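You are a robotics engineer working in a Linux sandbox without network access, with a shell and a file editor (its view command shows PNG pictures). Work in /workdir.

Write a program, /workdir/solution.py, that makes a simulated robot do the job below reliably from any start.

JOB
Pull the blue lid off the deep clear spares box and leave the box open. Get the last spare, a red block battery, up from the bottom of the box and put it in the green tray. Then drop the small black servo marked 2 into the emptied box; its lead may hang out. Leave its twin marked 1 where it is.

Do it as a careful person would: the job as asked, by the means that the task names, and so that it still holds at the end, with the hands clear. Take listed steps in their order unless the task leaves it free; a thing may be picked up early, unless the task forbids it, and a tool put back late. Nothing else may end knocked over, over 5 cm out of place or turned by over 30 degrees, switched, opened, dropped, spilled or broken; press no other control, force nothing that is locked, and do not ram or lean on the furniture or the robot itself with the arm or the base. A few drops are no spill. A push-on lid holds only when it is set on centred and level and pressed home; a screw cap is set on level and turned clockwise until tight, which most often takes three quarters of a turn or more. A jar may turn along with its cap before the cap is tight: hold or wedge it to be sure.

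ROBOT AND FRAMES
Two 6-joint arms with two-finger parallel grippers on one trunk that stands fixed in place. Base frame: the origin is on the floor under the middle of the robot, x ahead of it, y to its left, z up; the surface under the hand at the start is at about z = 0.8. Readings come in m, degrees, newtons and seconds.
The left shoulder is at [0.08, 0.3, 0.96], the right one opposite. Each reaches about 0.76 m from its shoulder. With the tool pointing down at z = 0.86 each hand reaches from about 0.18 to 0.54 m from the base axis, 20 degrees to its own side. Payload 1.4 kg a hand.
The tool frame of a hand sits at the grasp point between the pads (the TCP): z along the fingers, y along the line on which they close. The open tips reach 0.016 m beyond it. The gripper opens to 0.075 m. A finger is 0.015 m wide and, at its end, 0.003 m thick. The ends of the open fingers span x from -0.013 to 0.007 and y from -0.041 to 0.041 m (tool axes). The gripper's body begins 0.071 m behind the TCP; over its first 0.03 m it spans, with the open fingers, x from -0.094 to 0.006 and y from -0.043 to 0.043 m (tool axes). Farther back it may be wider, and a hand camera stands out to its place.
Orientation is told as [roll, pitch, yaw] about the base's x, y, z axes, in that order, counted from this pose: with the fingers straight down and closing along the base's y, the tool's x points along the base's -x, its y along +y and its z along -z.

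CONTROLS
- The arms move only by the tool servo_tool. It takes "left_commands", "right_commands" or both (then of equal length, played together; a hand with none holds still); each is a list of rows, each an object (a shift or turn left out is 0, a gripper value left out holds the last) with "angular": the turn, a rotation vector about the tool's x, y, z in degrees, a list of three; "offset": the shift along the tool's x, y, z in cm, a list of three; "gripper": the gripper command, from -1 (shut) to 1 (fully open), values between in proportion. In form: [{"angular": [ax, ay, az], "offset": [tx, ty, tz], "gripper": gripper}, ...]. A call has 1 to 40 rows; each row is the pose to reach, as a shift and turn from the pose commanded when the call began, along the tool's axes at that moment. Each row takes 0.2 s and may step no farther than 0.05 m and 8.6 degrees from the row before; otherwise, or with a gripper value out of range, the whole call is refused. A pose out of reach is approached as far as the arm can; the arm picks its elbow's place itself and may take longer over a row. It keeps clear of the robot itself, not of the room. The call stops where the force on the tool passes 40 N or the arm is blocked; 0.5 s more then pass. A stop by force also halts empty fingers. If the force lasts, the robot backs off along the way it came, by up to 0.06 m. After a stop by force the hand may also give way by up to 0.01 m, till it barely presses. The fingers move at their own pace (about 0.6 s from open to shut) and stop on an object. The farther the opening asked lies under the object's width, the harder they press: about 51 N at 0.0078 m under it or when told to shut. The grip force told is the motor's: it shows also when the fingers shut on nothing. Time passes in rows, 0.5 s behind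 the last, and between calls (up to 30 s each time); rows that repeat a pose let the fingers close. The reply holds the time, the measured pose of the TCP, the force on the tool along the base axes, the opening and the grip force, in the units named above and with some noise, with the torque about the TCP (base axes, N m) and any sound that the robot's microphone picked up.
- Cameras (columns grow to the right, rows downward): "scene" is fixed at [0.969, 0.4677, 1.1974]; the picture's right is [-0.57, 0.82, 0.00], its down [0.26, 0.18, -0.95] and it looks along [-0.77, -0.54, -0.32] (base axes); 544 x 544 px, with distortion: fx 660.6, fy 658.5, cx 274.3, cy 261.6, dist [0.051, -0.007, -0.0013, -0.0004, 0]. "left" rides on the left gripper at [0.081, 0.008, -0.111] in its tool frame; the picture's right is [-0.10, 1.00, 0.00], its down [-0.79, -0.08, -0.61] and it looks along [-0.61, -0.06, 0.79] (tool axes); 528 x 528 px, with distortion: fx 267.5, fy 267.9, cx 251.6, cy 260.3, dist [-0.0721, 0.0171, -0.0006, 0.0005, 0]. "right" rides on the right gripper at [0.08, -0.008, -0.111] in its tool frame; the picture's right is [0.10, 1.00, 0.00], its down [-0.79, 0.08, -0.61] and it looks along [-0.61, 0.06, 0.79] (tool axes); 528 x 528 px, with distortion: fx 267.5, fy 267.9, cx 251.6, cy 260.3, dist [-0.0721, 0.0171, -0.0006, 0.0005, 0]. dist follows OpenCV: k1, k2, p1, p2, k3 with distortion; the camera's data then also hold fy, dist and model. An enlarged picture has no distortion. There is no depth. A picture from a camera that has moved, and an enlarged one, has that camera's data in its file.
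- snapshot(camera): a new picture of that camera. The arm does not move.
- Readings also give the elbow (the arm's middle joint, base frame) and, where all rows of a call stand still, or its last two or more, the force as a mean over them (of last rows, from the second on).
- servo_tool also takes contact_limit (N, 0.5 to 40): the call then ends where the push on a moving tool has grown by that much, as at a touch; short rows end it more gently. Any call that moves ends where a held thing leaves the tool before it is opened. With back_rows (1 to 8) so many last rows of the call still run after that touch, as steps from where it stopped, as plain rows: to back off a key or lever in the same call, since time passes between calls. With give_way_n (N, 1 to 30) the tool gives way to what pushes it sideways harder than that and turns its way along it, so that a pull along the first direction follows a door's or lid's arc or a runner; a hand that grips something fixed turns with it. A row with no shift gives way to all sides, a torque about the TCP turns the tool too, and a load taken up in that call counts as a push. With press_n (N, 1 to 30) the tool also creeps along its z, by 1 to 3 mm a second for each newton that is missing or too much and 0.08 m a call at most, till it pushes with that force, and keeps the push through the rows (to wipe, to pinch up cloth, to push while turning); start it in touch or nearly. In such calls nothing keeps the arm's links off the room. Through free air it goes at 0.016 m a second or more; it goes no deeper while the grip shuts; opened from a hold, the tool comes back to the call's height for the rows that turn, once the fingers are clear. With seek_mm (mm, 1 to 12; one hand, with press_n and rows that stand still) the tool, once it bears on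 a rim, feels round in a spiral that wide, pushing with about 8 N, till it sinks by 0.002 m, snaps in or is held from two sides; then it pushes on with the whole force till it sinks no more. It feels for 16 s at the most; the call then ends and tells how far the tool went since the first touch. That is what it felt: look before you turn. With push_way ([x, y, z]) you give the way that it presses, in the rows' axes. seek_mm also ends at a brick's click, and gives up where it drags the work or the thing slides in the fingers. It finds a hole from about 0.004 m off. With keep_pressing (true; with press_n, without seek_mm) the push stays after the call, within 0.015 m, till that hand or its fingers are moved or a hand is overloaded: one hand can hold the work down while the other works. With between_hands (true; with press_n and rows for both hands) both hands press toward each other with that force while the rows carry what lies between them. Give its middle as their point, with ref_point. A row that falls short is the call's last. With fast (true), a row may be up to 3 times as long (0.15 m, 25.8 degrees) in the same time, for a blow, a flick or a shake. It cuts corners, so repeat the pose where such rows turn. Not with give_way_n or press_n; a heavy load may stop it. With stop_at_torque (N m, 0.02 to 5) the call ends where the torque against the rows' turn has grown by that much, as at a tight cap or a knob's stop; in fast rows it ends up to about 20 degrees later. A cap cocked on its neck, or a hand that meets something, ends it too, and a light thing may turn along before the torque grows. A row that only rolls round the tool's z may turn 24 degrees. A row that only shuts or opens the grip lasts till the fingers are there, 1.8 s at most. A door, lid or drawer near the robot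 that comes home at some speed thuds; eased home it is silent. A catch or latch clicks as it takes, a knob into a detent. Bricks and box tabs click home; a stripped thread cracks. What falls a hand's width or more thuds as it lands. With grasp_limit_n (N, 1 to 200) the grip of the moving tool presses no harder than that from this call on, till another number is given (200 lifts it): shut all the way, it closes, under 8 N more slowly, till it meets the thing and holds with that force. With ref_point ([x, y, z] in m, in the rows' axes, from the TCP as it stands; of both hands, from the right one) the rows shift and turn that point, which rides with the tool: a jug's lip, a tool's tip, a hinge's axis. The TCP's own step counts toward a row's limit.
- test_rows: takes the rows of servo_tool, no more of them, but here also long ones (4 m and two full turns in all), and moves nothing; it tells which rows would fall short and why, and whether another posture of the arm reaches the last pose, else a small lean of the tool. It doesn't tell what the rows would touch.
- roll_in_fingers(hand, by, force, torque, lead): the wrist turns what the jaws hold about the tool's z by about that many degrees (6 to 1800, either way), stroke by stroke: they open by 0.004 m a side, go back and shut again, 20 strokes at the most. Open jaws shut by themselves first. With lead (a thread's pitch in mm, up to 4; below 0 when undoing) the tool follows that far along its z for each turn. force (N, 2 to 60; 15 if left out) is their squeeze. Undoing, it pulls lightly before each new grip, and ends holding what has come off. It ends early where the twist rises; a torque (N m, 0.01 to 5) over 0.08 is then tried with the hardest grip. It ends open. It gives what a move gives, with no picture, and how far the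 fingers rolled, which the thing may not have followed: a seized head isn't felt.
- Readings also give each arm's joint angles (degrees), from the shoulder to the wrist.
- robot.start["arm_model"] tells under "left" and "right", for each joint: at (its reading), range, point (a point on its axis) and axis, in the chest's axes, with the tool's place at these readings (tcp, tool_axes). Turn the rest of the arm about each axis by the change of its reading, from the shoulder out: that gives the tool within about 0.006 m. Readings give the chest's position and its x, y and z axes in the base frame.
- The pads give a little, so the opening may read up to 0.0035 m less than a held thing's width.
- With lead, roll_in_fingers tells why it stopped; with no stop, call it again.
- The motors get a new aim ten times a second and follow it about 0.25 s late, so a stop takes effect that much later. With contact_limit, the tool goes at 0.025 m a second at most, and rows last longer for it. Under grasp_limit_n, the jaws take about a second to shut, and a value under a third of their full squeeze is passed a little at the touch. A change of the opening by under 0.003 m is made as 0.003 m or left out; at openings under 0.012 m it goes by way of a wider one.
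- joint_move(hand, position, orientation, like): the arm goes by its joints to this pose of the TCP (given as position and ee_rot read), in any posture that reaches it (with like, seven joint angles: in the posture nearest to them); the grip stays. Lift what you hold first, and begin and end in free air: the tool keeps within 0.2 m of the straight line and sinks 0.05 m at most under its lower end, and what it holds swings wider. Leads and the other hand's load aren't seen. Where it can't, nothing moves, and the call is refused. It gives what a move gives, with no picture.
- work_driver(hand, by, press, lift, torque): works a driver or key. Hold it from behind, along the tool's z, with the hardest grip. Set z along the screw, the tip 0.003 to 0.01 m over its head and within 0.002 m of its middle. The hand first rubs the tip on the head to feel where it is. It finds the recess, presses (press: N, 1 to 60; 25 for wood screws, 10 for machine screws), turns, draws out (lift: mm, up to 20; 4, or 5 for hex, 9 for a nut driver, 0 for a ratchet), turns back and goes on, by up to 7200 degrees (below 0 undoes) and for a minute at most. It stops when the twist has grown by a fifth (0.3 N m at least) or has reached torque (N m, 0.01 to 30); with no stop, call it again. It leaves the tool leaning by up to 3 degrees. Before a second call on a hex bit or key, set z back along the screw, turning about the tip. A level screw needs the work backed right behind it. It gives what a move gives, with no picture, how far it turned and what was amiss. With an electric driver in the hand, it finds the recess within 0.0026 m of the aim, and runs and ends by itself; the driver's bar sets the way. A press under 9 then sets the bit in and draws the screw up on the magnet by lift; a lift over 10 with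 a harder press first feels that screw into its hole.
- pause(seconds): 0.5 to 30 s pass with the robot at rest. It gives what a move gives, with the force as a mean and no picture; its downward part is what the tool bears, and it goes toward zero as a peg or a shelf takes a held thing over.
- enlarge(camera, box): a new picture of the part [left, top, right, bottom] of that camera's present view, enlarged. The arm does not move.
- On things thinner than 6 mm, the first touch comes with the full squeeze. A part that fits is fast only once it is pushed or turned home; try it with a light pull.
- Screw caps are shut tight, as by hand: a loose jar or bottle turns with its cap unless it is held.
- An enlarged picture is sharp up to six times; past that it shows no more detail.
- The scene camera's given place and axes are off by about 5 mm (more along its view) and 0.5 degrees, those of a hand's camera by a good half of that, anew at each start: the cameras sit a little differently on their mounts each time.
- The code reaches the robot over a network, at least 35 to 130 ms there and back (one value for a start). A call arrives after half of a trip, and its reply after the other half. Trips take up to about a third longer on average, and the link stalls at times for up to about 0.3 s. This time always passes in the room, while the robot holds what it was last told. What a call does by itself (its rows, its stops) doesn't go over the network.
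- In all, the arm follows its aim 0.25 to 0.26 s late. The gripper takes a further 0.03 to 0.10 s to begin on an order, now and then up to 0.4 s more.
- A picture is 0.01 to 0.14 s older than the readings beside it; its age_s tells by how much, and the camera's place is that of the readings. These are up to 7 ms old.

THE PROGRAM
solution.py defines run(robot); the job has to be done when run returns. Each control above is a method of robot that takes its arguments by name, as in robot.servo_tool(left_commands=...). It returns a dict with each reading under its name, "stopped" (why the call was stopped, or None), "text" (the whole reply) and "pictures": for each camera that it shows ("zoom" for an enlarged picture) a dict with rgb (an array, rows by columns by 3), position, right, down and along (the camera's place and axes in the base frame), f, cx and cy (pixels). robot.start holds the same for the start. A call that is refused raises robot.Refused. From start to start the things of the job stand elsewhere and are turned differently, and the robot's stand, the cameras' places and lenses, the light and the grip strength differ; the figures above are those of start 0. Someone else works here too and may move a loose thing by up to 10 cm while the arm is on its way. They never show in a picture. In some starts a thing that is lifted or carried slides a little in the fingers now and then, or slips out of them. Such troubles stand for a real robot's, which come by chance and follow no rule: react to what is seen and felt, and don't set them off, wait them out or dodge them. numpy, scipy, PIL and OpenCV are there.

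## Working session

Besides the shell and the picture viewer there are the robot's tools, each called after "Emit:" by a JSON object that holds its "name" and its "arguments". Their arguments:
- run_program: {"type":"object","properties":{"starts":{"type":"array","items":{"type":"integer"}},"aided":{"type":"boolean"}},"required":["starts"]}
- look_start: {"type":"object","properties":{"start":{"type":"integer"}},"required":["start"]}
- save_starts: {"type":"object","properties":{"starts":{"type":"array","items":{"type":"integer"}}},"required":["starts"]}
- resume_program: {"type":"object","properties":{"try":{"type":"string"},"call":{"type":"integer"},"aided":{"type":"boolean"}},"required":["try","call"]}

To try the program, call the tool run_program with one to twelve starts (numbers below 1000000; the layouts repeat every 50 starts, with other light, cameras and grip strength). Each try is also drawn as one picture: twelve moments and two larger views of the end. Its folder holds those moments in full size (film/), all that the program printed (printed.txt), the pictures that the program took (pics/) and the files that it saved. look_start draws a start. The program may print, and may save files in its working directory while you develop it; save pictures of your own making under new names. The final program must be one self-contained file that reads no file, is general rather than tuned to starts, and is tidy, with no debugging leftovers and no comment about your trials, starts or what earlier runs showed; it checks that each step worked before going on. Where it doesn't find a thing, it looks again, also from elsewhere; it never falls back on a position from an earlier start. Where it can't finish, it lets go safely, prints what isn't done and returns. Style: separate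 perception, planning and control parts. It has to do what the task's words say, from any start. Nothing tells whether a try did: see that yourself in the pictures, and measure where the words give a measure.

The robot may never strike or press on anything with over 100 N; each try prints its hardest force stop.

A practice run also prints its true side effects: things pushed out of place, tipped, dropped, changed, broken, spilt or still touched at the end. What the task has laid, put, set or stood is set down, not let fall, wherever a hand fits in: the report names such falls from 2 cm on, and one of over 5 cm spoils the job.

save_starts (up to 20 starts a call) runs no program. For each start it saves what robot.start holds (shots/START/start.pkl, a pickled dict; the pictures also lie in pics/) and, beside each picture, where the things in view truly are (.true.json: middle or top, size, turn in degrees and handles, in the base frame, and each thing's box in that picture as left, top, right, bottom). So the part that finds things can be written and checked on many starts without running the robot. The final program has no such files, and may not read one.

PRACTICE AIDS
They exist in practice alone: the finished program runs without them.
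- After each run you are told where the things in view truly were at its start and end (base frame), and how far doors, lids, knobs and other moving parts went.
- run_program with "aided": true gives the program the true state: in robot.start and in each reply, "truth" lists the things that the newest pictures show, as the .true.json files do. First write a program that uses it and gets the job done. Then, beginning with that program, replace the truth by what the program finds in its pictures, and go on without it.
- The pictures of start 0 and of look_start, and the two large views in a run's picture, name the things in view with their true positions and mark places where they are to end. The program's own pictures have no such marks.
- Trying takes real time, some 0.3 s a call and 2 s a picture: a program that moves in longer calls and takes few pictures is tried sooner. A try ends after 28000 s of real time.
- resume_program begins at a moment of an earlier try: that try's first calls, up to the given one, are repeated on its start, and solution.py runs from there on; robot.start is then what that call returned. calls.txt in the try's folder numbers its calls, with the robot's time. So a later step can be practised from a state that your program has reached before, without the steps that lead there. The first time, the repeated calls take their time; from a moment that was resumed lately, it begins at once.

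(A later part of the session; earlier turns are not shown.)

```bash
cd /workdir && cat src/4_control.py
```

```text
# ======================================================================================
# Control
# ======================================================================================

DEAD_BAND = np.array([0.22, 0.8, 0.45, 0.35, 0.35, 0.38])  # how far each joint trails its aim
EMPTY = 0.004  # fingers that shut farther than this hold nothing
CLEAR_HEIGHT = 0.11  # over the table, from which a hand may set out in any direction


class Link:
    """The robot, with the readings of its latest reply and the pose that each hand was told last."""

    def __init__(self, robot):
        self.robot, self.readings, self.sounds = robot, robot.start, []
        self.aims = {hand: self.read_pose(hand) for hand in HANDS}

    def read_pose(self, hand):
        axes = Rotation.from_euler("xyz", self.readings[hand + "_ee_rot"], degrees=True).as_matrix()
        return np.array(self.readings[hand + "_position"]), axes @ FINGERS_DOWN

    def play(self, hand, rows, opening):
        """Sends poses in one call; it is a setback if the call ends early."""
        position, axes = self.aims[hand]
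        grip = {} if opening is None else {"gripper": float(np.clip(2 * opening / FULL_OPENING - 1, -1, 1))}
        commands = [{"offset": (100 * (row[0] - position) @ axes).tolist(),
                     "angular": rotation_vector(axes.T @ row[1]).tolist(), **grip} for row in rows]
        self.readings, self.aims[hand] = self.robot.servo_tool(**{hand + "_commands": commands}), rows[-1]
        lines = self.readings["text"].splitlines()
        self.sounds += [line for line in lines if "heard" in line]
        trouble = self.readings["stopped"] or next((line for line in lines if "out of reach" in line), None)
        if trouble:
            note(f"{self.readings['time']} TROUBLE {trouble}")  # DEV
            self.anchor()
            raise Setback(trouble)

    def anchor(self):
        """Tells both hands to stay where they are, so that their aims are known again."""
        for hand in HANDS:
            self.aims[hand] = self.read_pose(hand)
            position, orientation, like = (self.readings[f"{hand}_{name}"]
                                           for name in ("position", "ee_rot", "joint angles"))
            with suppress(self.robot.Refused):
                self.readings = self.robot.joint_move(hand=hand, position=position, orientation=orientation, like=like)

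    def has_heard(self, sound):
        return any(sound in line for line in self.sounds)

    def snapshot(self, camera):
        return self.robot.snapshot(camera=camera)["pictures"][camera]

    def enlarge(self, camera, box):
        return self.robot.enlarge(camera=camera, box=[int(side) for side in box])["pictures"]["zoom"]


class Arm:
    """Moves one hand to true poses, making up for reading errors and joint friction."""

    def __init__(self, link, world, hand):
        self.link, self.world, self.hand = link, world, hand
        self.kinematics = world.kinematics[hand]
        self.bands = np.array([DEAD_BAND, DEAD_BAND])  # for rising and for falling angles

    @property
    def aim(self):
        return self.link.aims[self.hand]

    def read(self, name):
        return self.link.readings[f"{self.hand}_{name}"]

    def read_joints(self):
        return self.kinematics.fit(np.array(self.read("joint angles"))[JOINTS], self.link.read_pose(self.hand))

    def joints(self):
        return self.read_joints() + self.world.offsets(self.hand)

    def pose(self):
        return self.kinematics.forward(self.joints())

    def reach(self, poses):
        """True joint angles for poses, with the elbow bent enough in truth and by its reading."""
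        return self.kinematics.reach(poses, max(16 + self.world.offsets(self.hand)[2], 10))

    def command(self, poses, opening=None):
        """Plays poses as the robot reads them, in as many rows and calls as that takes."""
        rows, last = [], self.aim
        for pose in zip(*poses):
            size = max(norm(pose[0] - last[0]) / 0.04, norm(rotation_vector(last[1].T @ pose[1])) / 7)
            rows += zip(*straight_path(last, pose, int(size) + 1))
            last = pose
        while rows:
            turns = rotation_vector(self.aim[1].T @ np.array([pose[1] for pose in rows[:40]]))
            count = max(1, int(np.cumprod(norm(turns) < 90).sum()))
            self.link.play(self.hand, rows[:count], opening)
            note(self.status(), 2)  # DEV
            rows = rows[count:]

    def status(self):  # DEV
        p, R = self.pose()  # DEV
        heard = [l for l in self.link.readings['text'].split('\n') if 'heard' in l]  # DEV
        return f"{self.link.readings['time']:.1f} {self.hand[0]} {p.round(4)} F={self.read('force')} op={self.read('opening')} gf={self.read('gripper_force')} q={self.read_joints().round(0)} {self.link.readings['stopped'] or ''} {heard or ''}"  # DEV
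        # DEV
    def follow(self, path, opening=None):
        """Goes through true joint angles, each aim leading by its joint's dead band."""
        reached, way, aims = self.joints(), np.zeros(6), []
        for joints in path:
            moves = np.abs(joints - reached) > 0.04
            way, reached = np.where(moves, np.sign(joints - reached), way), np.where(moves, joints, reached)
            aims.append(joints - self.world.offsets(self.hand) + way * np.where(way > 0, *self.bands))
        aims = np.array(aims + aims[-1:])
        self.command(self.kinematics.forward(aims), opening)
        stretched = aims[-1, 2] < self.kinematics.straight_elbow + 30
        if not stretched and norm(self.pose()[0] - self.kinematics.forward(path[-1])[0]) < 0.005:
            lag = np.clip((aims[-1] - self.read_joints()) * way, 0, 2 * DEAD_BAND)
            self.bands += 0.3 * (lag - self.bands) * [way > 0, way < 0]

    def line(self, pose, step=0.02):
        start = self.pose()
        size = max(norm(pose[0] - start[0]), norm(rotation_vector(start[1].T @ pose[1])) / 250)
        self.follow(self.reach(straight_path(start, pose, int(size / step) + 1)))

    def settle(self, pose):
        """Goes to a pose in free air, and corrects the remaining miss."""
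        for _ in range(3):
            self.line(pose)
            if norm(self.pose()[0] - pose[0]) < 0.0012:
                break

    def descend(self, pose):
        """Comes down to a pose, and aims a little lower while friction leaves the hand above it."""
        self.line(pose, 0.003)
        if norm(self.pose()[0] - pose[0]) > 0.015:
            raise Setback(f"something is in the way of the {self.hand} hand")
        for _ in range(2):
            above = self.pose()[0][2] - pose[0][2]
            if above > 0.001:
                self.nudge(-min(above, 0.005) * UP)

    def nudge(self, shift, rows=2):
        """Shifts the aim, wherever the hand has got to; what holds the hand back is pushed on."""
        self.command(straight_path(self.aim, shifted(self.aim, shift), rows))

    def grip(self, opening):
        """Moves the fingers and gives their opening; an arm that springs off its aim meanwhile is no setback."""
        for _ in range(2):
            with suppress(Setback):
                self.command(straight_path(self.aim, self.aim, 6), opening)
                break
        return self.read("opening")

    def relax(self):
        """Stops pushing: aims at where the hand has got to."""
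        self.follow([self.joints()])


class Hands:
    """Both arms and what they carry."""

    def __init__(self, link, world, planner):
        self.world, self.planner = world, planner
        self.arms = {hand: Arm(link, world, hand) for hand in HANDS}
        self.loads, self.parked = {}, set()

    def __getitem__(self, hand):
        return self.arms[hand]

    def holder_of(self, name):
        return next((hand for hand, load in self.loads.items() if load.name == name), None)

    def travel(self, hand, pose, opening=FULL_OPENING):
        """Goes to a pose clear of everything; an empty hand sets its opening on the way."""
        arm, load = self[hand], self.loads.get(hand)
        if load:
            shell, opening = np.vstack([hand_points(hand, arm.read("opening")), load.skin()]), None
        else:
            shell = hand_points(hand, max(opening, arm.read("opening")))
        self.parked.discard(hand)
        arm.follow(self.planner.route(hand, arm.joints(), arm.reach(pose), shell), opening)
        self.check_load(hand)

    def park(self, hand):
        if hand not in self.parked:
            self.travel(hand, self.planner.parking(hand))
            self.parked.add(hand)

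    def make_way_for(self, hand):
        self.park(OTHER[hand])

    def rise_to(self, hand, height):
        """Takes a hand straight up until it is so high over the table."""
        pose = self[hand].pose()
        if pose[0][2] < TABLE + height:
            self[hand].line(shifted(pose, (TABLE + height - pose[0][2]) * UP), 0.008)
        self.check_load(hand)

    def shut_on(self, name, grasp):
        width = self[grasp.hand].grip(0)
        if not grasp.widths[0] < width < grasp.widths[1]:
            self[grasp.hand].grip(grasp.opening)
            self.world.touched(name)
            raise Setback(f"the fingers have missed the {name}")

    def take_up(self, name, grasp, pose=None):
        """Counts a thing as part of the hand that has shut on it, at a pose in the thing's frame."""
        body = self.world.body(name)
        pose = pose or body.pose_to_own(self[grasp.hand].pose())
        self.loads[grasp.hand] = Load(name, body, replace(grasp, pose=pose))
        self.world.lose(name, body.middle)

    def check_load(self, hand):
        if hand in self.loads and self[hand].read("opening") < EMPTY:
            load = self.loads.pop(hand)
            self.world.lose(load.name, load.held_at(self[hand].pose()).middle)
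            raise Setback(f"the {load.name} has slipped out of the {hand} hand")

    def lower(self, hand, pose, press):
        """Brings the load straight down to a pose, and aims so far beyond it."""
        arm = self[hand]
        arm.line(shifted(pose, 0.012 * UP), 0.006)
        self.check_load(hand)
        arm.line(shifted(pose, -press * UP), 0.003)
        self.check_load(hand)

    def let_go(self, hand):
        """Opens the fingers and withdraws upward; gives the load as it should have been left."""
        load = self.loads.pop(hand)
        body = load.held_at(self[hand].pose())
        self.world.lose(load.name, body.middle)
        self[hand].relax()
        self[hand].grip(load.grasp.opening)
        self.rise_to(hand, CLEAR_HEIGHT)
        return body

    def set_on_table(self, hand, plan):
        rest = plan(self.loads[hand], self[OTHER[hand]].pose()[0])
        self.travel(hand, shifted(rest, 0.03 * UP))
        self.lower(hand, rest, 0.005)
        return self.let_go(hand)

    def recover(self):
        """Brings both hands up into free air after a setback, with their loads held fast."""
        for hand in HANDS:
            if hand in self.loads:
                self[hand].grip(0)
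            with suppress(Setback):
                self.rise_to(hand, CLEAR_HEIGHT)
```

```bash
cd /workdir && cat src/5_job.py; cat dev/devtools.py
```

```text
# ======================================================================================
# Looking around
# ======================================================================================

OUTLOOKS = [(1.0, 0, 25), (1.15, -30, 35), (1.4, 30, 15)]  # distance factor, swing and slant
SEARCH_SPOTS = [("left", 0.65, 0.08), ("left", 0.42, 0.15), ("right", 0.42, -0.15),
                ("left", 0.45, 0.38), ("right", 0.45, -0.38), ("right", 0.62, -0.15)]


class Eyes:
    """Takes the hand cameras to where they show a thing, and keeps the world up to date."""

    def __init__(self, link, world, planner, hands):
        self.link, self.world, self.planner, self.hands = link, world, planner, hands

    def view(self, hand, picture):
        return self.world.hand_view(picture, hand, self.hands[hand].read_joints())

    def look(self, hand):
        self.world.wide_views.append(self.view(hand, self.link.snapshot(hand)))
        return self.world.wide_views[-1]

    def sight(self, hand, name):
        """Looks for a thing from where the hand is; a small one is looked at enlarged."""
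        view = self.look(hand)
        if name not in World.CLUES:
            return self.world.sight(view, name)
        for box in self.world.close_ups(view, name):
            close_up = self.view(hand, self.link.enlarge(hand, box))
            outcome = self.world.sight(close_up, name)
            if name == "servo":
                self.world.sight(close_up, "twin")
            if outcome != MISSED:
                return outcome
        return MISSED

    def confirm(self, hand, name):
        """The thing as seen from where the hand is; it must still be in its place."""
        if self.sight(hand, name) != STEADY:
            raise Setback(f"the {name} is no longer where it was")
        return self.world.body(name)

    def aim(self, hand, target, distance, swing=0, slant=25):
        self.hands.make_way_for(hand)
        self.hands.travel(hand, self.planner.viewpoint(hand, target, distance, swing, slant))

    def revisit(self, hand, name, distance):
        """Looks where a thing should be, from other sides too, until a look bears its place out."""
        for farther, swing, slant in OUTLOOKS:
            spot = self.world.whereabouts(name)
            if spot is None:
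                break
            self.aim(hand, spot, distance * farther, swing, slant)
            if self.sight(hand, name) == STEADY:
                return True
        return False

    def find(self, hand, name, distance=0.25):
        """A thing as borne out by a hand's camera; if need be, both hands search the table."""
        if self.revisit(hand, name, distance):
            return self.world.body(name)
        for searcher, x, y in SEARCH_SPOTS:
            self.aim(searcher, np.array([x, y, TABLE]), 0.33, slant=30)
            if self.sight(searcher, name) != MISSED and self.revisit(hand, name, distance):
                return self.world.body(name)
        raise Setback(f"the {name} is not to be seen")

    def take_in_start(self):
        pictures = self.link.robot.start["pictures"]
        views = [self.world.scene_view(pictures["scene"])] + [self.view(hand, pictures[hand]) for hand in HANDS]
        self.world.wide_views += views
        for view, name in product(views, ("lid", "tray")):
            self.world.sight(view, name)


# ======================================================================================
# The job
# ======================================================================================

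TRIES = 8


class Job:
    def __init__(self, robot):
        self.link = Link(robot)
        self.world = World(robot.start, {hand: Kinematics(robot.start, hand) for hand in HANDS})
        self.planner = Planner(self.world)
        self.hands = Hands(self.link, self.world, self.planner)
        self.eyes = Eyes(self.link, self.world, self.planner, self.hands)
        self.hidden_from_above, self.box_home = set(), None
        self.troubles = (Setback, robot.Refused)

    def persist(self, step):
        """Repeats a step until it has seen its own success; tells whether it has."""
        for _ in range(TRIES):
            try:
                step()
                return True
            except self.troubles as trouble:
                print(f"Setback: {trouble}.")
                note(f"SETBACK {trouble}")  # DEV
            with suppress(*self.troubles):
                self.hands.recover()
        return False

    def find_things(self):
        return self.persist(self.survey)

    def survey(self):
        """Finds the things of the job, and with them how far the arms' readings are off."""
        self.eyes.take_in_start()
        for hand in HANDS:
            self.hands.rise_to(hand, 0.16)
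        self.eyes.aim("left", np.array([0.45, 0.35, TABLE]), 0.33)
        self.eyes.sight("left", "tray")
        self.eyes.find("left", "tray")
        self.eyes.find("left", "servo")
        self.eyes.aim("left", self.eyes.find("left", "lid", 0.3).middle, 0.25, -30, 50)
        self.eyes.sight("left", "lid")

    def approach(self, name, grasp, offset, back=0.0):
        """Hovers over a thing, looks at it once more, and gives the pose that grasps it.

        A thing that does not show from there is looked for afresh; if it was only hidden
        behind the fingers, the earlier looks have to do.
        """
        before = self.world.body(name)
        hover = before.pose_to_base(grasp.pose)
        self.hands.travel(grasp.hand, shifted(hover, offset - back * hover[1][:, 2]), grasp.opening)
        if self.eyes.sight(grasp.hand, name) == MISSED and name not in self.hidden_from_above:
            self.hidden_from_above.add(name)
            raise Setback(f"the {name} does not show under the hand")
        after = self.world.body(name)
        if after.shape != before.shape or norm(after.middle - before.middle) > 0.015 \
                or norm(rotation_vector(before.axes.T @ after.axes)) > 10:
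            raise Setback(f"the {name} is no longer where it was")
        return after.pose_to_base(grasp.pose)

    def deliver(self, hand, vessel, plan, up, press):
        """Carries the load over a vessel, looks that it is still there, lowers the load and lets go."""
        self.hands.make_way_for(hand)
        self.hands.travel(hand, shifted(self.plan_or_relay(hand, vessel, plan), up * UP))
        if self.eyes.sight(hand, vessel) != STEADY:
            self.eyes.find(hand, vessel)
            self.hands.travel(hand, shifted(self.plan_or_relay(hand, vessel, plan), up * UP))
        self.hands.lower(hand, self.plan_or_relay(hand, vessel, plan), press)
        self.eyes.look(hand)  # DEV
        self.hands.let_go(hand)

    def plan_or_relay(self, hand, vessel, plan):
        """The pose in a vessel; if that is out of reach, the load is left on the table for a better grasp."""
        try:
            return plan(self.hands.loads[hand])
        except Setback:
            self.hands.set_on_table(hand, self.planner.relay_rest)
            self.eyes.find(OTHER[hand], vessel)
            raise

    # The lid

    def open_box(self):
        """A lid that has fallen is laid flat on the table, if it can be; it must not stay over the box."""
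        return (self.persist(self.pull_lid)
                and (self.persist(self.put_lid_aside) or not self.lid_is_in_the_way())
                and self.persist(partial(self.eyes.find, "right", "box")))

    def lid_is_in_the_way(self):
        if "lid" not in self.world.known:
            return bool(self.hands.holder_of("lid"))
        return self.world.body("box").beside(self.world.body("lid").to_base(LID.face())).min() < -0.012

    def put_lid_aside(self):
        if not self.hands.holder_of("lid"):
            if self.lid_is_aside():
                return
            self.lift_loose_lid()
        self.hands.make_way_for(self.hands.holder_of("lid"))
        self.lay_lid(self.hands.holder_of("lid"))
        if not self.lid_is_aside():
            raise Setback("the lid does not lie flat on the table")

    def lid_is_aside(self):
        """Looks whether the lid lies flat on the table, on none of the other things."""
        hand = "left" if self.world.whereabouts("lid")[1] > 0 else "right"
        face = self.eyes.find(hand, "lid").to_base(LID.face())
        self.world.sight(self.world.wide_views[-1], "tray")
        return (face[:, 2].max() < TABLE + LID.height + 0.01
                and all(body.beside(face).min() > 0 for body in self.world.bodies("lid")))

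    def pull_lid(self):
        """One hand holds the box while the other pulls the lid off and lays it down."""
        if "lid" in self.world.handled:
            return
        lid = self.eyes.find("right", "lid")
        holder, end, pinch = self.planner.lid_pull()
        note(f"pull plan {holder, end, pinch.hand}")  # DEV
        self.hands.make_way_for(holder)
        self.hands.travel(holder, self.planner.hold(lid, end, HOLD_READY + 0.01, 0.13))
        lid = self.eyes.confirm(holder, "lid")
        self.box_home = lid.position if self.box_home is None else self.box_home
        self.hands[holder].settle(self.planner.hold(lid, end, HOLD_READY, 0.03))
        try:
            self.hold_box(holder, end)
            self.slide_box_home(holder)
            self.pinch_lid(pinch, 0.007)
            self.pop_lid(holder, pinch)
            self.lay_lid(pinch.hand)
        finally:
            with suppress(Setback):
                self.hands.rise_to(pinch.hand, CLEAR_HEIGHT)
            self.leave_box(holder)

    def hold_box(self, hand, end):
        """Slides the open fingers along the sides of the box, which they only just span, and shuts them."""
        arm = self.hands[hand]
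        for distances in ((0.088, 0.08), (0.074, 0.068, 0.063, HOLD_HOME - 0.004)):
            lid = self.eyes.confirm(hand, "lid")
            for distance in distances:
                arm.line(self.planner.hold(lid, end, distance), 0.003)
            self.world.touched("lid")
        along, across, _ = self.eyes.confirm(hand, "lid").to_own(arm.pose()[0])
        note(f"hold {end * along:.4f} {across:.4f}")  # DEV
        if end * along > HOLD_HOME + 0.0018 or abs(across) > 0.0011:
            raise Setback("the fingers have not got round the box")
        self.hands.shut_on("lid", Grasp(hand, arm.pose(), FULL_OPENING, (0.06, FULL_OPENING)))
        arm.relax()
        self.world.touched("lid")

    def slide_box_home(self, hand):
        """Takes back what earlier tries have shifted the box by, and notes where it stands."""
        arm, shift = self.hands[hand], self.box_home - self.eyes.confirm(hand, "lid").position
        note(f"box drift {shift}")  # DEV
        if 0.018 < norm(shift) < 0.055:
            arm.line(shifted(arm.pose(), shift * [1, 1, 0]), 0.003)
            arm.relax()
            self.world.expect("lid", LID_SHUT, self.world.body("lid").place + [*shift, 0, 0, 0])
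            self.eyes.confirm(hand, "lid")
        self.world.expect("box", BOX_STANDING, self.world.body("lid").place)

    def pinch_lid(self, pinch, press):
        arm, normal = self.hands[pinch.hand], self.world.body("lid").axes[:, 2]
        pose = self.approach("lid", pinch, 0.02 * normal, 0.035)
        arm.settle(shifted(pose, 0.013 * normal))
        arm.line(shifted(pose, -press * normal), 0.003)
        self.hands.shut_on("lid", pinch)

    def pop_lid(self, holder, pinch):
        """Holds the box down and pulls the lid off; failing that, sets everything back and lets go."""
        arm, start = self.hands[pinch.hand], self.hands[pinch.hand].pose()
        try:
            self.hands[holder].nudge(-0.01 * UP, 3)
            self.tug(arm, self.hands[holder])
        except Setback:
            if self.link.has_heard("pop"):
                self.world.handled.add("lid")
            self.world.touched("lid")
            arm.line(start, 0.004)
            arm.grip(pinch.opening)
            raise
        self.hands.take_up("lid", pinch, pinch.pose)
        arm.nudge(0.02 * UP, 5)
        self.hands.check_load(pinch.hand)

    def tug(self, puller, holder):
        """Pulls upward, harder step by step, until the lid gives."""
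        free = puller.pose()[0][2] + 0.025
        for _ in range(22):
            puller.nudge(0.004 * UP)
            if self.link.has_heard("pop"):
                return
            if puller.read("opening") < EMPTY or holder.read("opening") < 0.06:
                break
            if puller.pose()[0][2] > free:
                return
        raise Setback("the lid has not come off")

    def lift_loose_lid(self):
        pinch = self.planner.loose_lid_pinch()
        self.hands.make_way_for(pinch.hand)
        self.pinch_lid(pinch, 0.002)
        self.hands.take_up("lid", pinch, pinch.pose)
        self.hands.rise_to(pinch.hand, self.hands[pinch.hand].pose()[0][2] - TABLE + 0.05)

    def lay_lid(self, hand):
        self.world.expect("lid", LID_LYING, self.hands.set_on_table(hand, self.planner.lid_rest).place)

    def leave_box(self, hand):
        """Draws the open fingers off the box, and feels whether it has stuck between them."""
        arm = self.hands[hand]
        arm.relax()
        hold = arm.pose()
        for last_try in (False, False, True):
            arm.grip(FULL_OPENING)
            arm.follow(arm.reach(self.planner.release(hold)))
            if arm.grip(0.064) < 0.068 or last_try:
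                break
            arm.line(hold, 0.004)
        self.hands.rise_to(hand, CLEAR_HEIGHT)
        self.world.touched("box" if "box" in self.world.known else "lid")

    # The battery

    def move_battery(self):
        """A battery that has only fallen into the tray is taken up again and set down, if it can be."""
        self.world.hints.setdefault("battery", self.world.body("box").middle)
        return self.persist(self.set_battery_in_tray) or self.battery_is_in_tray()

    def set_battery_in_tray(self):
        if not self.hands.holder_of("battery"):
            self.take_battery()
        hand = self.hands.holder_of("battery")
        self.deliver(hand, "tray", self.planner.tray_rest, 0.05, 0.005)
        self.eyes.find(hand, "battery")
        self.eyes.find(hand, "tray")
        if not self.battery_is_in_tray():
            raise Setback("the battery has not stayed in the tray")

    def battery_is_in_tray(self):
        return ("battery" in self.world.known
                and self.world.body("tray").beside(self.world.body("battery").middle) < -TRAY.wall)

    def take_battery(self):
        self.eyes.find("right", "battery", 0.22)
        self.eyes.find(self.planner.battery_grasp().hand, "battery", 0.22)
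        self.world.sight(self.world.wide_views[-1], "box")
        grasp = self.planner.battery_grasp()
        note(f"battery grasp {grasp.hand} {grasp.opening}")  # DEV
        self.hands.make_way_for(grasp.hand)
        pose = self.approach("battery", grasp, 0.055 * UP)
        self.hands[grasp.hand].settle(shifted(pose, 0.04 * UP))
        self.hands[grasp.hand].descend(pose)
        self.hands.shut_on("battery", grasp)
        self.hands.take_up("battery", grasp)
        self.hands.rise_to(grasp.hand, CLEAR_HEIGHT)

    # The servo

    def move_servo(self):
        return self.persist(self.drop_servo_in_box)

    def drop_servo_in_box(self):
        if not self.hands.holder_of("servo"):
            if "servo" in self.world.handled and self.servo_is_in_box():
                return
            self.take_servo()
        self.deliver(self.hands.holder_of("servo"), "box", self.planner.box_drop, 0.09, 0)
        if not self.servo_is_in_box():
            raise Setback("the servo has not stayed in the box")

    def servo_is_in_box(self):
        """Looks straight down into the box for the servo's case, and failing that, for the servo anywhere."""
        self.eyes.aim("right", self.world.body("box").middle, 0.22, slant=0)
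        view = self.eyes.look("right")
        if self.world.sight(view, "box") == MISSED:
            self.eyes.find("right", "box")
        spots = [spot for _, spot in case_patches(view.aim(self.world.belief))]
        note(f"cases {np.array(spots)}")  # DEV
        box = self.world.body("box")
        return any(box.beside(spot) < 0 for spot in spots) or box.beside(self.eyes.find("left", "servo").middle) < 0

    def take_servo(self):
        self.eyes.find("left", "box")
        self.eyes.find("left", "servo", 0.22)
        grasp = self.planner.servo_grasp()
        self.hands.make_way_for(grasp.hand)
        pose = self.approach("servo", grasp, 0.045 * UP, 0.015)
        self.hands[grasp.hand].settle(shifted(pose, 0.016 * UP))
        self.hands[grasp.hand].descend(shifted(pose, -0.001 * UP))
        self.hands.shut_on("servo", grasp)
        self.hands.take_up("servo", grasp)
        self.hands.rise_to(grasp.hand, CLEAR_HEIGHT)
        self.eyes.look(grasp.hand)  # DEV

    # The end

    def withdraw(self):
        """Puts back whatever is still held, and takes both hands clear."""
        for hand, load in list(self.hands.loads.items()):
            pose = load.body.pose_to_base(load.grasp.pose)
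            self.hands.make_way_for(hand)
            self.hands.travel(hand, shifted(pose, 0.06 * UP))
            self.hands.lower(hand, pose, 0)
            self.hands.let_go(hand)
        for hand in HANDS:
            self.hands.park(hand)


def run(robot):
    robot = Recorder(robot)  # DEV
    job = Job(robot)
    steps = [(job.find_things, "finding the things"), (job.open_box, "opening the box"),
             (job.move_battery, "putting the battery in the tray"), (job.move_servo, "putting servo 2 in the box")]
    while steps and steps[0][0]():
        steps.pop(0)
    job.persist(job.withdraw)
    print("Not done: " + ", ".join(what for _, what in steps) + "." if steps else "The job is done.")


# DEV TOOLS
import pickle
np.set_printoptions(precision=4, suppress=True, linewidth=200)
LOG = []
def note(text, level=1):
    LOG.append(text)
    with open("log.txt", "a") as f: f.write(text + "\n")
class Recorder:
    def __init__(self, robot):
        self.robot, self.start, self.Refused, self.count = robot, robot.start, robot.Refused, 0
        self.pictures = 0; self.save("start", {}, robot.start)
    def save(self, name, args, reply):
        r = dict(reply); r["pictures"] = {c: {k: v for k, v in p.items() if k != "rgb"} for c, p in (reply.get("pictures") or {}).items()}
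        with open("replies.pkl", "ab") as f: pickle.dump((name, args if name != "servo_tool" else None, r), f)
        if reply.get("pictures") and name != "start": self.pictures += 1; note(f"picture #{self.pictures} {list(reply['pictures'])}")
    def __getattr__(self, name):
        def call(**args):
            reply = getattr(self.robot, name)(**args); self.count += 1; self.save(name, args, reply); return reply
        return call
```

Emit:
{"name": "run_program", "arguments": {"starts": [45,46,47,48,49,102,160,222], "aided": false}}

```text
start 45: the program ran to its end; ended at 250 s after 141 calls; force stops 0; side effects: none; picture: runs/038_start45/film.png
truly, at the start (base frame, m): spares box middle [0.48, -0.15, 0.83], turned -90.0 degrees; block battery middle [0.48, -0.18, 0.828], turned -90.0 degrees; passed parts tray top [0.489, 0.065, 0.803], turned -169.0 degrees; number two micro servo middle [0.735, 0.048, 0.806], turned -39.0 degrees; lid middle [0.48, -0.15, 0.859], turned -90.0 degrees; passed parts tray middle [0.489, 0.065, 0.811], turned -169.0 degrees; brass standoff middle [0.647, 0.333, 0.802], turned -50.0 degrees; small nylon gear middle [0.68, 0.27, 0.804], turned -90.0 degrees; splitter board middle [0.665, -0.175, 0.804], turned -102.0 degrees; power bank middle [0.661, 0.087, 0.807], turned -84.0 degrees; splitter board middle [0.74, -0.25, 0.804], turned -82.0 degrees; cable tie middle [0.666, -0.035, 0.802], turned 91.0 degrees; big speed controller middle [0.735, 0.129, 0.805], turned -63.0 degrees; battery pack middle [0.685, 0.55, 0.829], turned -80.0 degrees; motor wire middle [0.721, 0.089, 0.803]; motor wire middle [0.727, 0.091, 0.804]
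truly, at the end (base frame, m): spares box middle [0.479, -0.139, 0.83], turned -90.0 degrees; block battery middle [0.488, 0.068, 0.828], turned -142.0 degrees; passed parts tray top [0.489, 0.065, 0.803], turned -169.0 degrees; number two micro servo middle [0.484, -0.141, 0.813], turned -20.0 degrees; lid middle [0.49, 0.267, 0.808], turned -60.0 degrees; servo lead middle [0.497, -0.19, 0.847]; brass standoff middle [0.647, 0.333, 0.802], turned -50.0 degrees; number two servo shaft middle [0.494, -0.129, 0.808], turned to 20.0 degrees (shut -90.0, open 90.0); number two servo plug middle [0.561, -0.16, 0.806], turned 5.0 degrees; passed parts tray middle [0.489, 0.065, 0.811], turned -169.0 degrees; small nylon gear middle [0.68, 0.27, 0.804], turned -90.0 degrees; soldering iron middle [0.773, -0.48, 0.84], turned -90.0 degrees
truly, parts that move: number two servo shaft turns from -90 (shut) to 90 (open) degrees: 20 at the start, 20 to 20 on the way, 20 at the end; big controller brake switch slides from 0 (shut) to 2 (open) mm: 0 at the start, 0 to 0 on the way, 0 at the end; number one servo shaft turns from -90 (shut) to 90 (open) degrees: -35 at the start, -35 to -35 on the way, -35 at the end
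The job is done.

start 46: the program ran to its end; ended at 254 s after 142 calls; force stops 0; side effects: none; picture: runs/038_start46/film.png
truly, at the start (base frame, m): spares box middle [0.48, -0.1, 0.83], turned -90.0 degrees; block battery middle [0.48, -0.13, 0.828], turned -90.0 degrees; passed parts tray top [0.439, 0.116, 0.803], turned 81.0 degrees; number two micro servo middle [0.735, 0.098, 0.806], turned -39.0 degrees; passed parts tray middle [0.439, 0.116, 0.811], turned 81.0 degrees; lid middle [0.48, -0.1, 0.859], turned -90.0 degrees; wire offcut middle [0.65, -0.311, 0.801], turned -80.0 degrees; wire offcut middle [0.685, -0.331, 0.801], turned -30.0 degrees; power bank middle [0.661, 0.137, 0.807], turned -84.0 degrees; splitter board middle [0.665, -0.125, 0.804], turned -102.0 degrees; splitter board middle [0.74, -0.2, 0.804], turned -82.0 degrees; big speed controller middle [0.735, 0.179, 0.805], turned -63.0 degrees; motor wire middle [0.721, 0.139, 0.803]; motor wire middle [0.727, 0.141, 0.804]; capacitor wire middle [0.736, 0.156, 0.803]; cable tie middle [0.666, 0.015, 0.802], turned 91.0 degrees
truly, at the end (base frame, m): spares box middle [0.479, -0.091, 0.83], turned -89.0 degrees; block battery middle [0.438, 0.116, 0.828], turned -158.0 degrees; passed parts tray top [0.439, 0.116, 0.803], turned 81.0 degrees; number two micro servo middle [0.486, -0.099, 0.812], turned 4.0 degrees; lid middle [0.558, 0.309, 0.808], turned -60.0 degrees; servo lead middle [0.511, -0.149, 0.833]; passed parts tray middle [0.439, 0.116, 0.811], turned 81.0 degrees; wire offcut middle [0.65, -0.311, 0.801], turned -80.0 degrees; number two servo shaft middle [0.49, -0.083, 0.808], turned to 20.0 degrees (shut -90.0, open 90.0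); wire offcut middle [0.685, -0.331, 0.801], turned -30.0 degrees; number two servo plug middle [0.571, -0.099, 0.802], turned 13.0 degrees; soldering iron middle [0.773, -0.43, 0.84], turned -90.0 degrees
truly, parts that move: number two servo shaft turns from -90 (shut) to 90 (open) degrees: 20 at the start, 20 to 20 on the way, 20 at the end; big controller brake switch slides from 0 (shut) to 2 (open) mm: 0 at the start, 0 to 0 on the way, 0 at the end; number one servo shaft turns from -90 (shut) to 90 (open) degrees: -35 at the start, -35 to -35 on the way, -35 at the end
The job is done.

start 47: the program ran to its end; ended at 270 s after 142 calls; force stops 0; side effects: none; picture: runs/038_start47/film.png
truly, at the start (base frame, m): spares box middle [0.48, -0.1, 0.83], turned -90.0 degrees; block battery middle [0.48, -0.13, 0.828], turned -90.0 degrees; passed parts tray top [0.434, 0.257, 0.803], turned -89.0 degrees; number two micro servo middle [0.735, 0.098, 0.806], turned -39.0 degrees; passed parts tray middle [0.434, 0.257, 0.811], turned -89.0 degrees; lid middle [0.48, -0.1, 0.859], turned -90.0 degrees; small nylon gear middle [0.68, 0.32, 0.804], turned -90.0 degrees; power bank middle [0.661, 0.137, 0.807], turned -84.0 degrees; splitter board middle [0.665, -0.125, 0.804], turned -102.0 degrees; big speed controller middle [0.735, 0.179, 0.805], turned -63.0 degrees; splitter board middle [0.74, -0.2, 0.804], turned -82.0 degrees; motor wire middle [0.721, 0.139, 0.803]; motor wire middle [0.727, 0.141, 0.804]; capacitor wire middle [0.736, 0.156, 0.803]; cable tie middle [0.666, 0.015, 0.802], turned 91.0 degrees; battery lead middle [0.774, 0.177, 0.802]
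truly, at the end (base frame, m): spares box middle [0.477, -0.092, 0.83], turned -89.0 degrees; block battery middle [0.439, 0.257, 0.828], turned -169.0 degrees; passed parts tray top [0.434, 0.257, 0.803], turned -89.0 degrees; number two micro servo middle [0.485, -0.078, 0.812], turned 2.0 degrees; passed parts tray middle [0.434, 0.257, 0.811], turned -89.0 degrees; lid middle [0.583, 0.391, 0.808], turned -60.0 degrees; servo lead middle [0.512, -0.142, 0.842]; small nylon gear middle [0.68, 0.32, 0.804], turned -90.0 degrees; number two servo plug middle [0.582, -0.12, 0.807], turned 1.0 degrees; soldering iron middle [0.773, -0.43, 0.84], turned -90.0 degrees; number two servo shaft middle [0.489, -0.062, 0.808], turned to 20.0 degrees (shut -90.0, open 90.0); power bank middle [0.661, 0.137, 0.807], turned -85.0 degrees
truly, parts that move: number two servo shaft turns from -90 (shut) to 90 (open) degrees: 20 at the start, 20 to 20 on the way, 20 at the end; sweep button slides from 0 (shut) to 2 (open) mm: -0 at the start, -0 to -0 on the way, -0 at the end; centre button slides from 0 (shut) to 2 (open) mm: -0 at the start, -0 to -0 on the way, -0 at the end; pulse knob turns from 0 (shut) to 270 (open) degrees: 67.5 at the start, 67.5 to 67.5 on the way, 67.5 at the end; tester power switch turns from 0 (shut) to 24 (open) degrees: -0 at the start, -0 to -0 on the way, -0 at the end; big controller brake switch slides from 0 (shut) to 2 (open) mm: 0 at the start, 0 to 0 on the way, 0 at the end; number one servo shaft turns from -90 (shut) to 90 (open) degrees: -35 at the start, -35 to -35 on the way, -35 at the end
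The job is done.

start 48: the program ran to its end; ended at 532 s after 243 calls; force stops 0; side effects: none; picture: runs/038_start48/film.png
truly, at the start (base frame, m): spares box middle [0.43, -0.1, 0.83], turned -90.0 degrees; block battery middle [0.43, -0.13, 0.828], turned -90.0 degrees; passed parts tray top [0.398, 0.118, 0.803], turned -144.0 degrees; number two micro servo middle [0.685, 0.098, 0.806], turned -39.0 degrees; passed parts tray middle [0.398, 0.118, 0.811], turned -144.0 degrees; lid middle [0.43, -0.1, 0.859], turned -90.0 degrees; wire offcut middle [0.6, -0.311, 0.801], turned -80.0 degrees; brass standoff middle [0.597, 0.383, 0.802], turned -50.0 degrees; small nylon gear middle [0.63, 0.32, 0.804], turned -90.0 degrees; power bank middle [0.611, 0.137, 0.807], turned -84.0 degrees; splitter board middle [0.615, -0.125, 0.804], turned -102.0 degrees; servo holder middle [0.635, 0.46, 0.808], turned -90.0 degrees; splitter board middle [0.69, -0.2, 0.804], turned -82.0 degrees; big speed controller middle [0.685, 0.179, 0.805], turned -63.0 degrees; motor wire middle [0.671, 0.139, 0.803]; motor wire middle [0.677, 0.141, 0.804]
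truly, at the end (base frame, m): spares box middle [0.43, -0.1, 0.83], turned -90.0 degrees; block battery middle [0.43, -0.13, 0.828], turned -90.0 degrees; passed parts tray top [0.398, 0.118, 0.803], turned -144.0 degrees; number two micro servo middle [0.685, 0.098, 0.806], turned -39.0 degrees; brass standoff middle [0.597, 0.383, 0.802], turned -50.0 degrees; servo holder middle [0.635, 0.46, 0.808], turned -90.0 degrees; lid middle [0.43, -0.1, 0.859], turned -90.0 degrees; small nylon gear middle [0.63, 0.32, 0.804], turned -90.0 degrees; passed parts tray middle [0.398, 0.118, 0.811], turned -144.0 degrees; soldering iron middle [0.723, -0.43, 0.84], turned -90.0 degrees; battery pack middle [0.635, 0.6, 0.829], turned -80.0 degrees; battery pack middle [0.608, 0.658, 0.807], turned -104.0 degrees; iron cord middle [0.691, -0.532, 0.808]; iron stand middle [0.73, -0.43, 0.825], turned -90.0 degrees; power bank middle [0.611, 0.137, 0.807], turned -84.0 degrees; splitter board middle [0.615, -0.125, 0.804], turned -102.0 degrees
Setback: the tray is not to be seen.
Setback: the tray is not to be seen.
Setback: the tray is not to be seen.
Setback: the tray is not to be seen.
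Setback: the tray is not to be seen.
Setback: the tray is not to be seen.
Setback: the tray is not to be seen.
Setback: the tray is not to be seen.
Not done: finding the things, opening the box, putting the battery in the tray, putting servo 2 in the box.

start 49: the program ran to its end; ended at 280 s after 148 calls; force stops 0; side effects: none; picture: runs/038_start49/film.png
truly, at the start (base frame, m): spares box middle [0.43, -0.15, 0.83], turned -90.0 degrees; block battery middle [0.43, -0.18, 0.828], turned -90.0 degrees; passed parts tray top [0.387, 0.231, 0.803], turned 25.0 degrees; number two micro servo middle [0.685, 0.048, 0.806], turned -39.0 degrees; passed parts tray middle [0.387, 0.231, 0.811], turned 25.0 degrees; lid middle [0.43, -0.15, 0.859], turned -90.0 degrees; brass standoff middle [0.597, 0.333, 0.802], turned -50.0 degrees; wire offcut middle [0.6, -0.361, 0.801], turned -80.0 degrees; small nylon gear middle [0.63, 0.27, 0.804], turned -90.0 degrees; splitter board middle [0.615, -0.175, 0.804], turned -102.0 degrees; servo holder middle [0.635, 0.41, 0.808], turned -90.0 degrees; splitter board middle [0.69, -0.25, 0.804], turned -82.0 degrees; power bank middle [0.611, 0.087, 0.807], turned -84.0 degrees; big speed controller middle [0.685, 0.129, 0.805], turned -63.0 degrees; battery pack middle [0.635, 0.55, 0.829], turned -80.0 degrees; cable tie middle [0.616, -0.035, 0.802], turned 91.0 degrees
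truly, at the end (base frame, m): spares box middle [0.427, -0.141, 0.83], turned -91.0 degrees; block battery middle [0.384, 0.229, 0.828], turned -157.0 degrees; passed parts tray top [0.387, 0.231, 0.803], turned 25.0 degrees; number two micro servo middle [0.44, -0.122, 0.815], turned -26.0 degrees; lid middle [0.51, 0.447, 0.808], turned -60.0 degrees; passed parts tray middle [0.387, 0.231, 0.811], turned 25.0 degrees; servo lead middle [0.427, -0.175, 0.83]; brass standoff middle [0.597, 0.333, 0.802], turned -50.0 degrees; number two servo plug middle [0.445, -0.125, 0.807], turned 40.0 degrees; number two servo shaft middle [0.451, -0.11, 0.809], turned to 20.0 degrees (shut -90.0, open 90.0); small nylon gear middle [0.63, 0.27, 0.804], turned -90.0 degrees; soldering iron middle [0.723, -0.48, 0.84], turned -90.0 degrees; splitter board middle [0.615, -0.175, 0.804], turned -102.0 degrees; splitter board middle [0.69, -0.25, 0.804], turned -82.0 degrees; iron cord middle [0.691, -0.582, 0.808]; iron stand middle [0.73, -0.48, 0.825], turned -90.0 degrees
truly, parts that move: centre button slides from 0 (shut) to 2 (open) mm: -0 at the start, -0 to -0 on the way, -0 at the end; number two servo shaft turns from -90 (shut) to 90 (open) degrees: 20 at the start, 20 to 20 on the way, 20 at the end; tester power switch turns from 0 (shut) to 24 (open) degrees: -0 at the start, -0 to -0 on the way, -0 at the end; pulse knob turns from 0 (shut) to 270 (open) degrees: 67.5 at the start, 67.5 to 67.5 on the way, 67.5 at the end; big controller brake switch slides from 0 (shut) to 2 (open) mm: 0 at the start, 0 to 0 on the way, 0 at the end; number one servo shaft turns from -90 (shut) to 90 (open) degrees: -35 at the start, -35 to -35 on the way, -35 at the end
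The job is done.

start 102: the program ran to its end; ended at 293 s after 170 calls; force stops 0; side effects: none; picture: runs/038_start102/film.png
truly, at the start (base frame, m): spares box middle [0.48, -0.15, 0.83], turned -90.0 degrees; block battery middle [0.48, -0.18, 0.828], turned -90.0 degrees; passed parts tray top [0.405, 0.061, 0.803], turned -113.0 degrees; number two micro servo middle [0.735, 0.048, 0.806], turned -39.0 degrees; lid middle [0.48, -0.15, 0.859], turned -90.0 degrees; passed parts tray middle [0.405, 0.061, 0.811], turned -113.0 degrees; brass standoff middle [0.647, 0.333, 0.802], turned -50.0 degrees; small nylon gear middle [0.68, 0.27, 0.804], turned -90.0 degrees; splitter board middle [0.665, -0.175, 0.804], turned -102.0 degrees; power bank middle [0.661, 0.087, 0.807], turned -84.0 degrees; cable tie middle [0.666, -0.035, 0.802], turned 91.0 degrees; battery pack middle [0.685, 0.55, 0.829], turned -80.0 degrees; big speed controller middle [0.735, 0.129, 0.805], turned -63.0 degrees; motor wire middle [0.721, 0.089, 0.803]; motor wire middle [0.727, 0.091, 0.804]; capacitor wire middle [0.736, 0.106, 0.803]
truly, at the end (base frame, m): spares box middle [0.479, -0.14, 0.83], turned -90.0 degrees; block battery middle [0.401, 0.062, 0.828], turned -38.0 degrees; passed parts tray top [0.405, 0.061, 0.803], turned -113.0 degrees; number two micro servo middle [0.485, -0.131, 0.811], turned 0.0 degrees; servo lead middle [0.506, -0.195, 0.841]; lid middle [0.542, 0.219, 0.808], turned -60.0 degrees; brass standoff middle [0.647, 0.333, 0.802], turned -50.0 degrees; number two servo shaft middle [0.49, -0.115, 0.809], turned to 20.0 degrees (shut -90.0, open 90.0); number two servo plug middle [0.578, -0.184, 0.806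], turned -4.0 degrees; passed parts tray middle [0.405, 0.061, 0.811], turned -113.0 degrees; small nylon gear middle [0.68, 0.27, 0.804], turned -90.0 degrees; soldering iron middle [0.773, -0.48, 0.84], turned -90.0 degrees
truly, parts that move: number two servo shaft turns from -90 (shut) to 90 (open) degrees: 20 at the start, 20 to 20 on the way, 20 at the end; big controller brake switch slides from 0 (shut) to 2 (open) mm: 0 at the start, 0 to 0 on the way, 0 at the end; number one servo shaft turns from -90 (shut) to 90 (open) degrees: -35 at the start, -35 to -35 on the way, -35 at the end
Setback: stopped in row 3 (left hand): the held thing left the tool; the commanded pose is now the measured one.
The job is done.

start 160: the program ran to its end; ended at 276 s after 156 calls; force stops 0; side effects: none; picture: runs/038_start160/film.png
truly, at the start (base frame, m): spares box middle [0.48, -0.15, 0.83], turned -90.0 degrees; block battery middle [0.48, -0.18, 0.828], turned -90.0 degrees; passed parts tray top [0.423, 0.121, 0.803], turned 97.0 degrees; number two micro servo middle [0.735, 0.048, 0.806], turned -39.0 degrees; lid middle [0.48, -0.15, 0.859], turned -90.0 degrees; passed parts tray middle [0.423, 0.121, 0.811], turned 97.0 degrees; brass standoff middle [0.647, 0.333, 0.802], turned -50.0 degrees; small nylon gear middle [0.68, 0.27, 0.804], turned -90.0 degrees; splitter board middle [0.665, -0.175, 0.804], turned -102.0 degrees; power bank middle [0.661, 0.087, 0.807], turned -84.0 degrees; splitter board middle [0.74, -0.25, 0.804], turned -82.0 degrees; cable tie middle [0.666, -0.035, 0.802], turned 91.0 degrees; battery pack middle [0.685, 0.55, 0.829], turned -80.0 degrees; big speed controller middle [0.735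, 0.129, 0.805], turned -63.0 degrees; soldering iron middle [0.773, -0.48, 0.84], turned -90.0 degrees; motor wire middle [0.721, 0.089, 0.803]
truly, at the end (base frame, m): spares box middle [0.479, -0.139, 0.83], turned -90.0 degrees; block battery middle [0.423, 0.124, 0.828], turned -40.0 degrees; passed parts tray top [0.423, 0.121, 0.803], turned 97.0 degrees; number two micro servo middle [0.476, -0.127, 0.813], turned -5.0 degrees; servo lead middle [0.495, -0.193, 0.846]; lid middle [0.562, 0.255, 0.808], turned -60.0 degrees; passed parts tray middle [0.423, 0.121, 0.811], turned 97.0 degrees; brass standoff middle [0.647, 0.333, 0.802], turned -50.0 degrees; number two servo plug middle [0.57, -0.19, 0.806], turned -13.0 degrees; number two servo shaft middle [0.482, -0.112, 0.808], turned to 20.0 degrees (shut -90.0, open 90.0); small nylon gear middle [0.68, 0.27, 0.804], turned -90.0 degrees; soldering iron middle [0.773, -0.48, 0.84], turned -90.0 degrees
truly, parts that move: number two servo shaft turns from -90 (shut) to 90 (open) degrees: 20 at the start, 20 to 20 on the way, 20 at the end; number one servo shaft turns from -90 (shut) to 90 (open) degrees: -35 at the start, -35 to -35 on the way, -35 at the end; big controller brake switch slides from 0 (shut) to 2 (open) mm: 0 at the start, 0 to 0 on the way, 0 at the end
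Setback: something is in the way of the left hand.
The job is done.

start 222: the program ran to its end; ended at 250 s after 141 calls; force stops 0; side effects: none; picture: runs/038_start222/film.png
truly, at the start (base frame, m): spares box middle [0.48, -0.15, 0.83], turned -90.0 degrees; block battery middle [0.48, -0.18, 0.828], turned -90.0 degrees; passed parts tray top [0.454, 0.046, 0.803], turned -86.0 degrees; number two micro servo middle [0.735, 0.048, 0.806], turned -39.0 degrees; lid middle [0.48, -0.15, 0.859], turned -90.0 degrees; brass standoff middle [0.647, 0.333, 0.802], turned -50.0 degrees; passed parts tray middle [0.454, 0.046, 0.811], turned -86.0 degrees; small nylon gear middle [0.68, 0.27, 0.804], turned -90.0 degrees; splitter board middle [0.665, -0.175, 0.804], turned -102.0 degrees; servo holder middle [0.685, 0.41, 0.808], turned -90.0 degrees; power bank middle [0.661, 0.087, 0.807], turned -84.0 degrees; splitter board middle [0.74, -0.25, 0.804], turned -82.0 degrees; cable tie middle [0.666, -0.035, 0.802], turned 91.0 degrees; battery pack middle [0.685, 0.55, 0.829], turned -80.0 degrees; big speed controller middle [0.735, 0.129, 0.805], turned -63.0 degrees; motor wire middle [0.721, 0.089, 0.803]
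truly, at the end (base frame, m): spares box middle [0.478, -0.141, 0.83], turned -90.0 degrees; block battery middle [0.451, 0.047, 0.828], turned -140.0 degrees; passed parts tray top [0.454, 0.046, 0.803], turned -86.0 degrees; number two micro servo middle [0.477, -0.134, 0.813], turned -15.0 degrees; servo lead middle [0.488, -0.196, 0.849]; lid middle [0.545, 0.262, 0.808], turned -60.0 degrees; number two servo plug middle [0.559, -0.195, 0.806], turned -16.0 degrees; brass standoff middle [0.647, 0.333, 0.802], turned -50.0 degrees; number two servo shaft middle [0.486, -0.121, 0.807], turned to 20.0 degrees (shut -90.0, open 90.0); servo holder middle [0.685, 0.41, 0.808], turned -90.0 degrees; small nylon gear middle [0.68, 0.27, 0.804], turned -90.0 degrees; passed parts tray middle [0.454, 0.046, 0.811], turned -86.0 degrees; soldering iron middle [0.773, -0.48, 0.84], turned -90.0 degrees; splitter board middle [0.665, -0.175, 0.804], turned -102.0 degrees
truly, parts that move: number two servo shaft turns from -90 (shut) to 90 (open) degrees: 20 at the start, 20 to 20 on the way, 20 at the end; big controller brake switch slides from 0 (shut) to 2 (open) mm: 0 at the start, 0 to 0 on the way, 0 at the end; number one servo shaft turns from -90 (shut) to 90 (open) degrees: -35 at the start, -35 to -35 on the way, -35 at the end
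The job is done.
```

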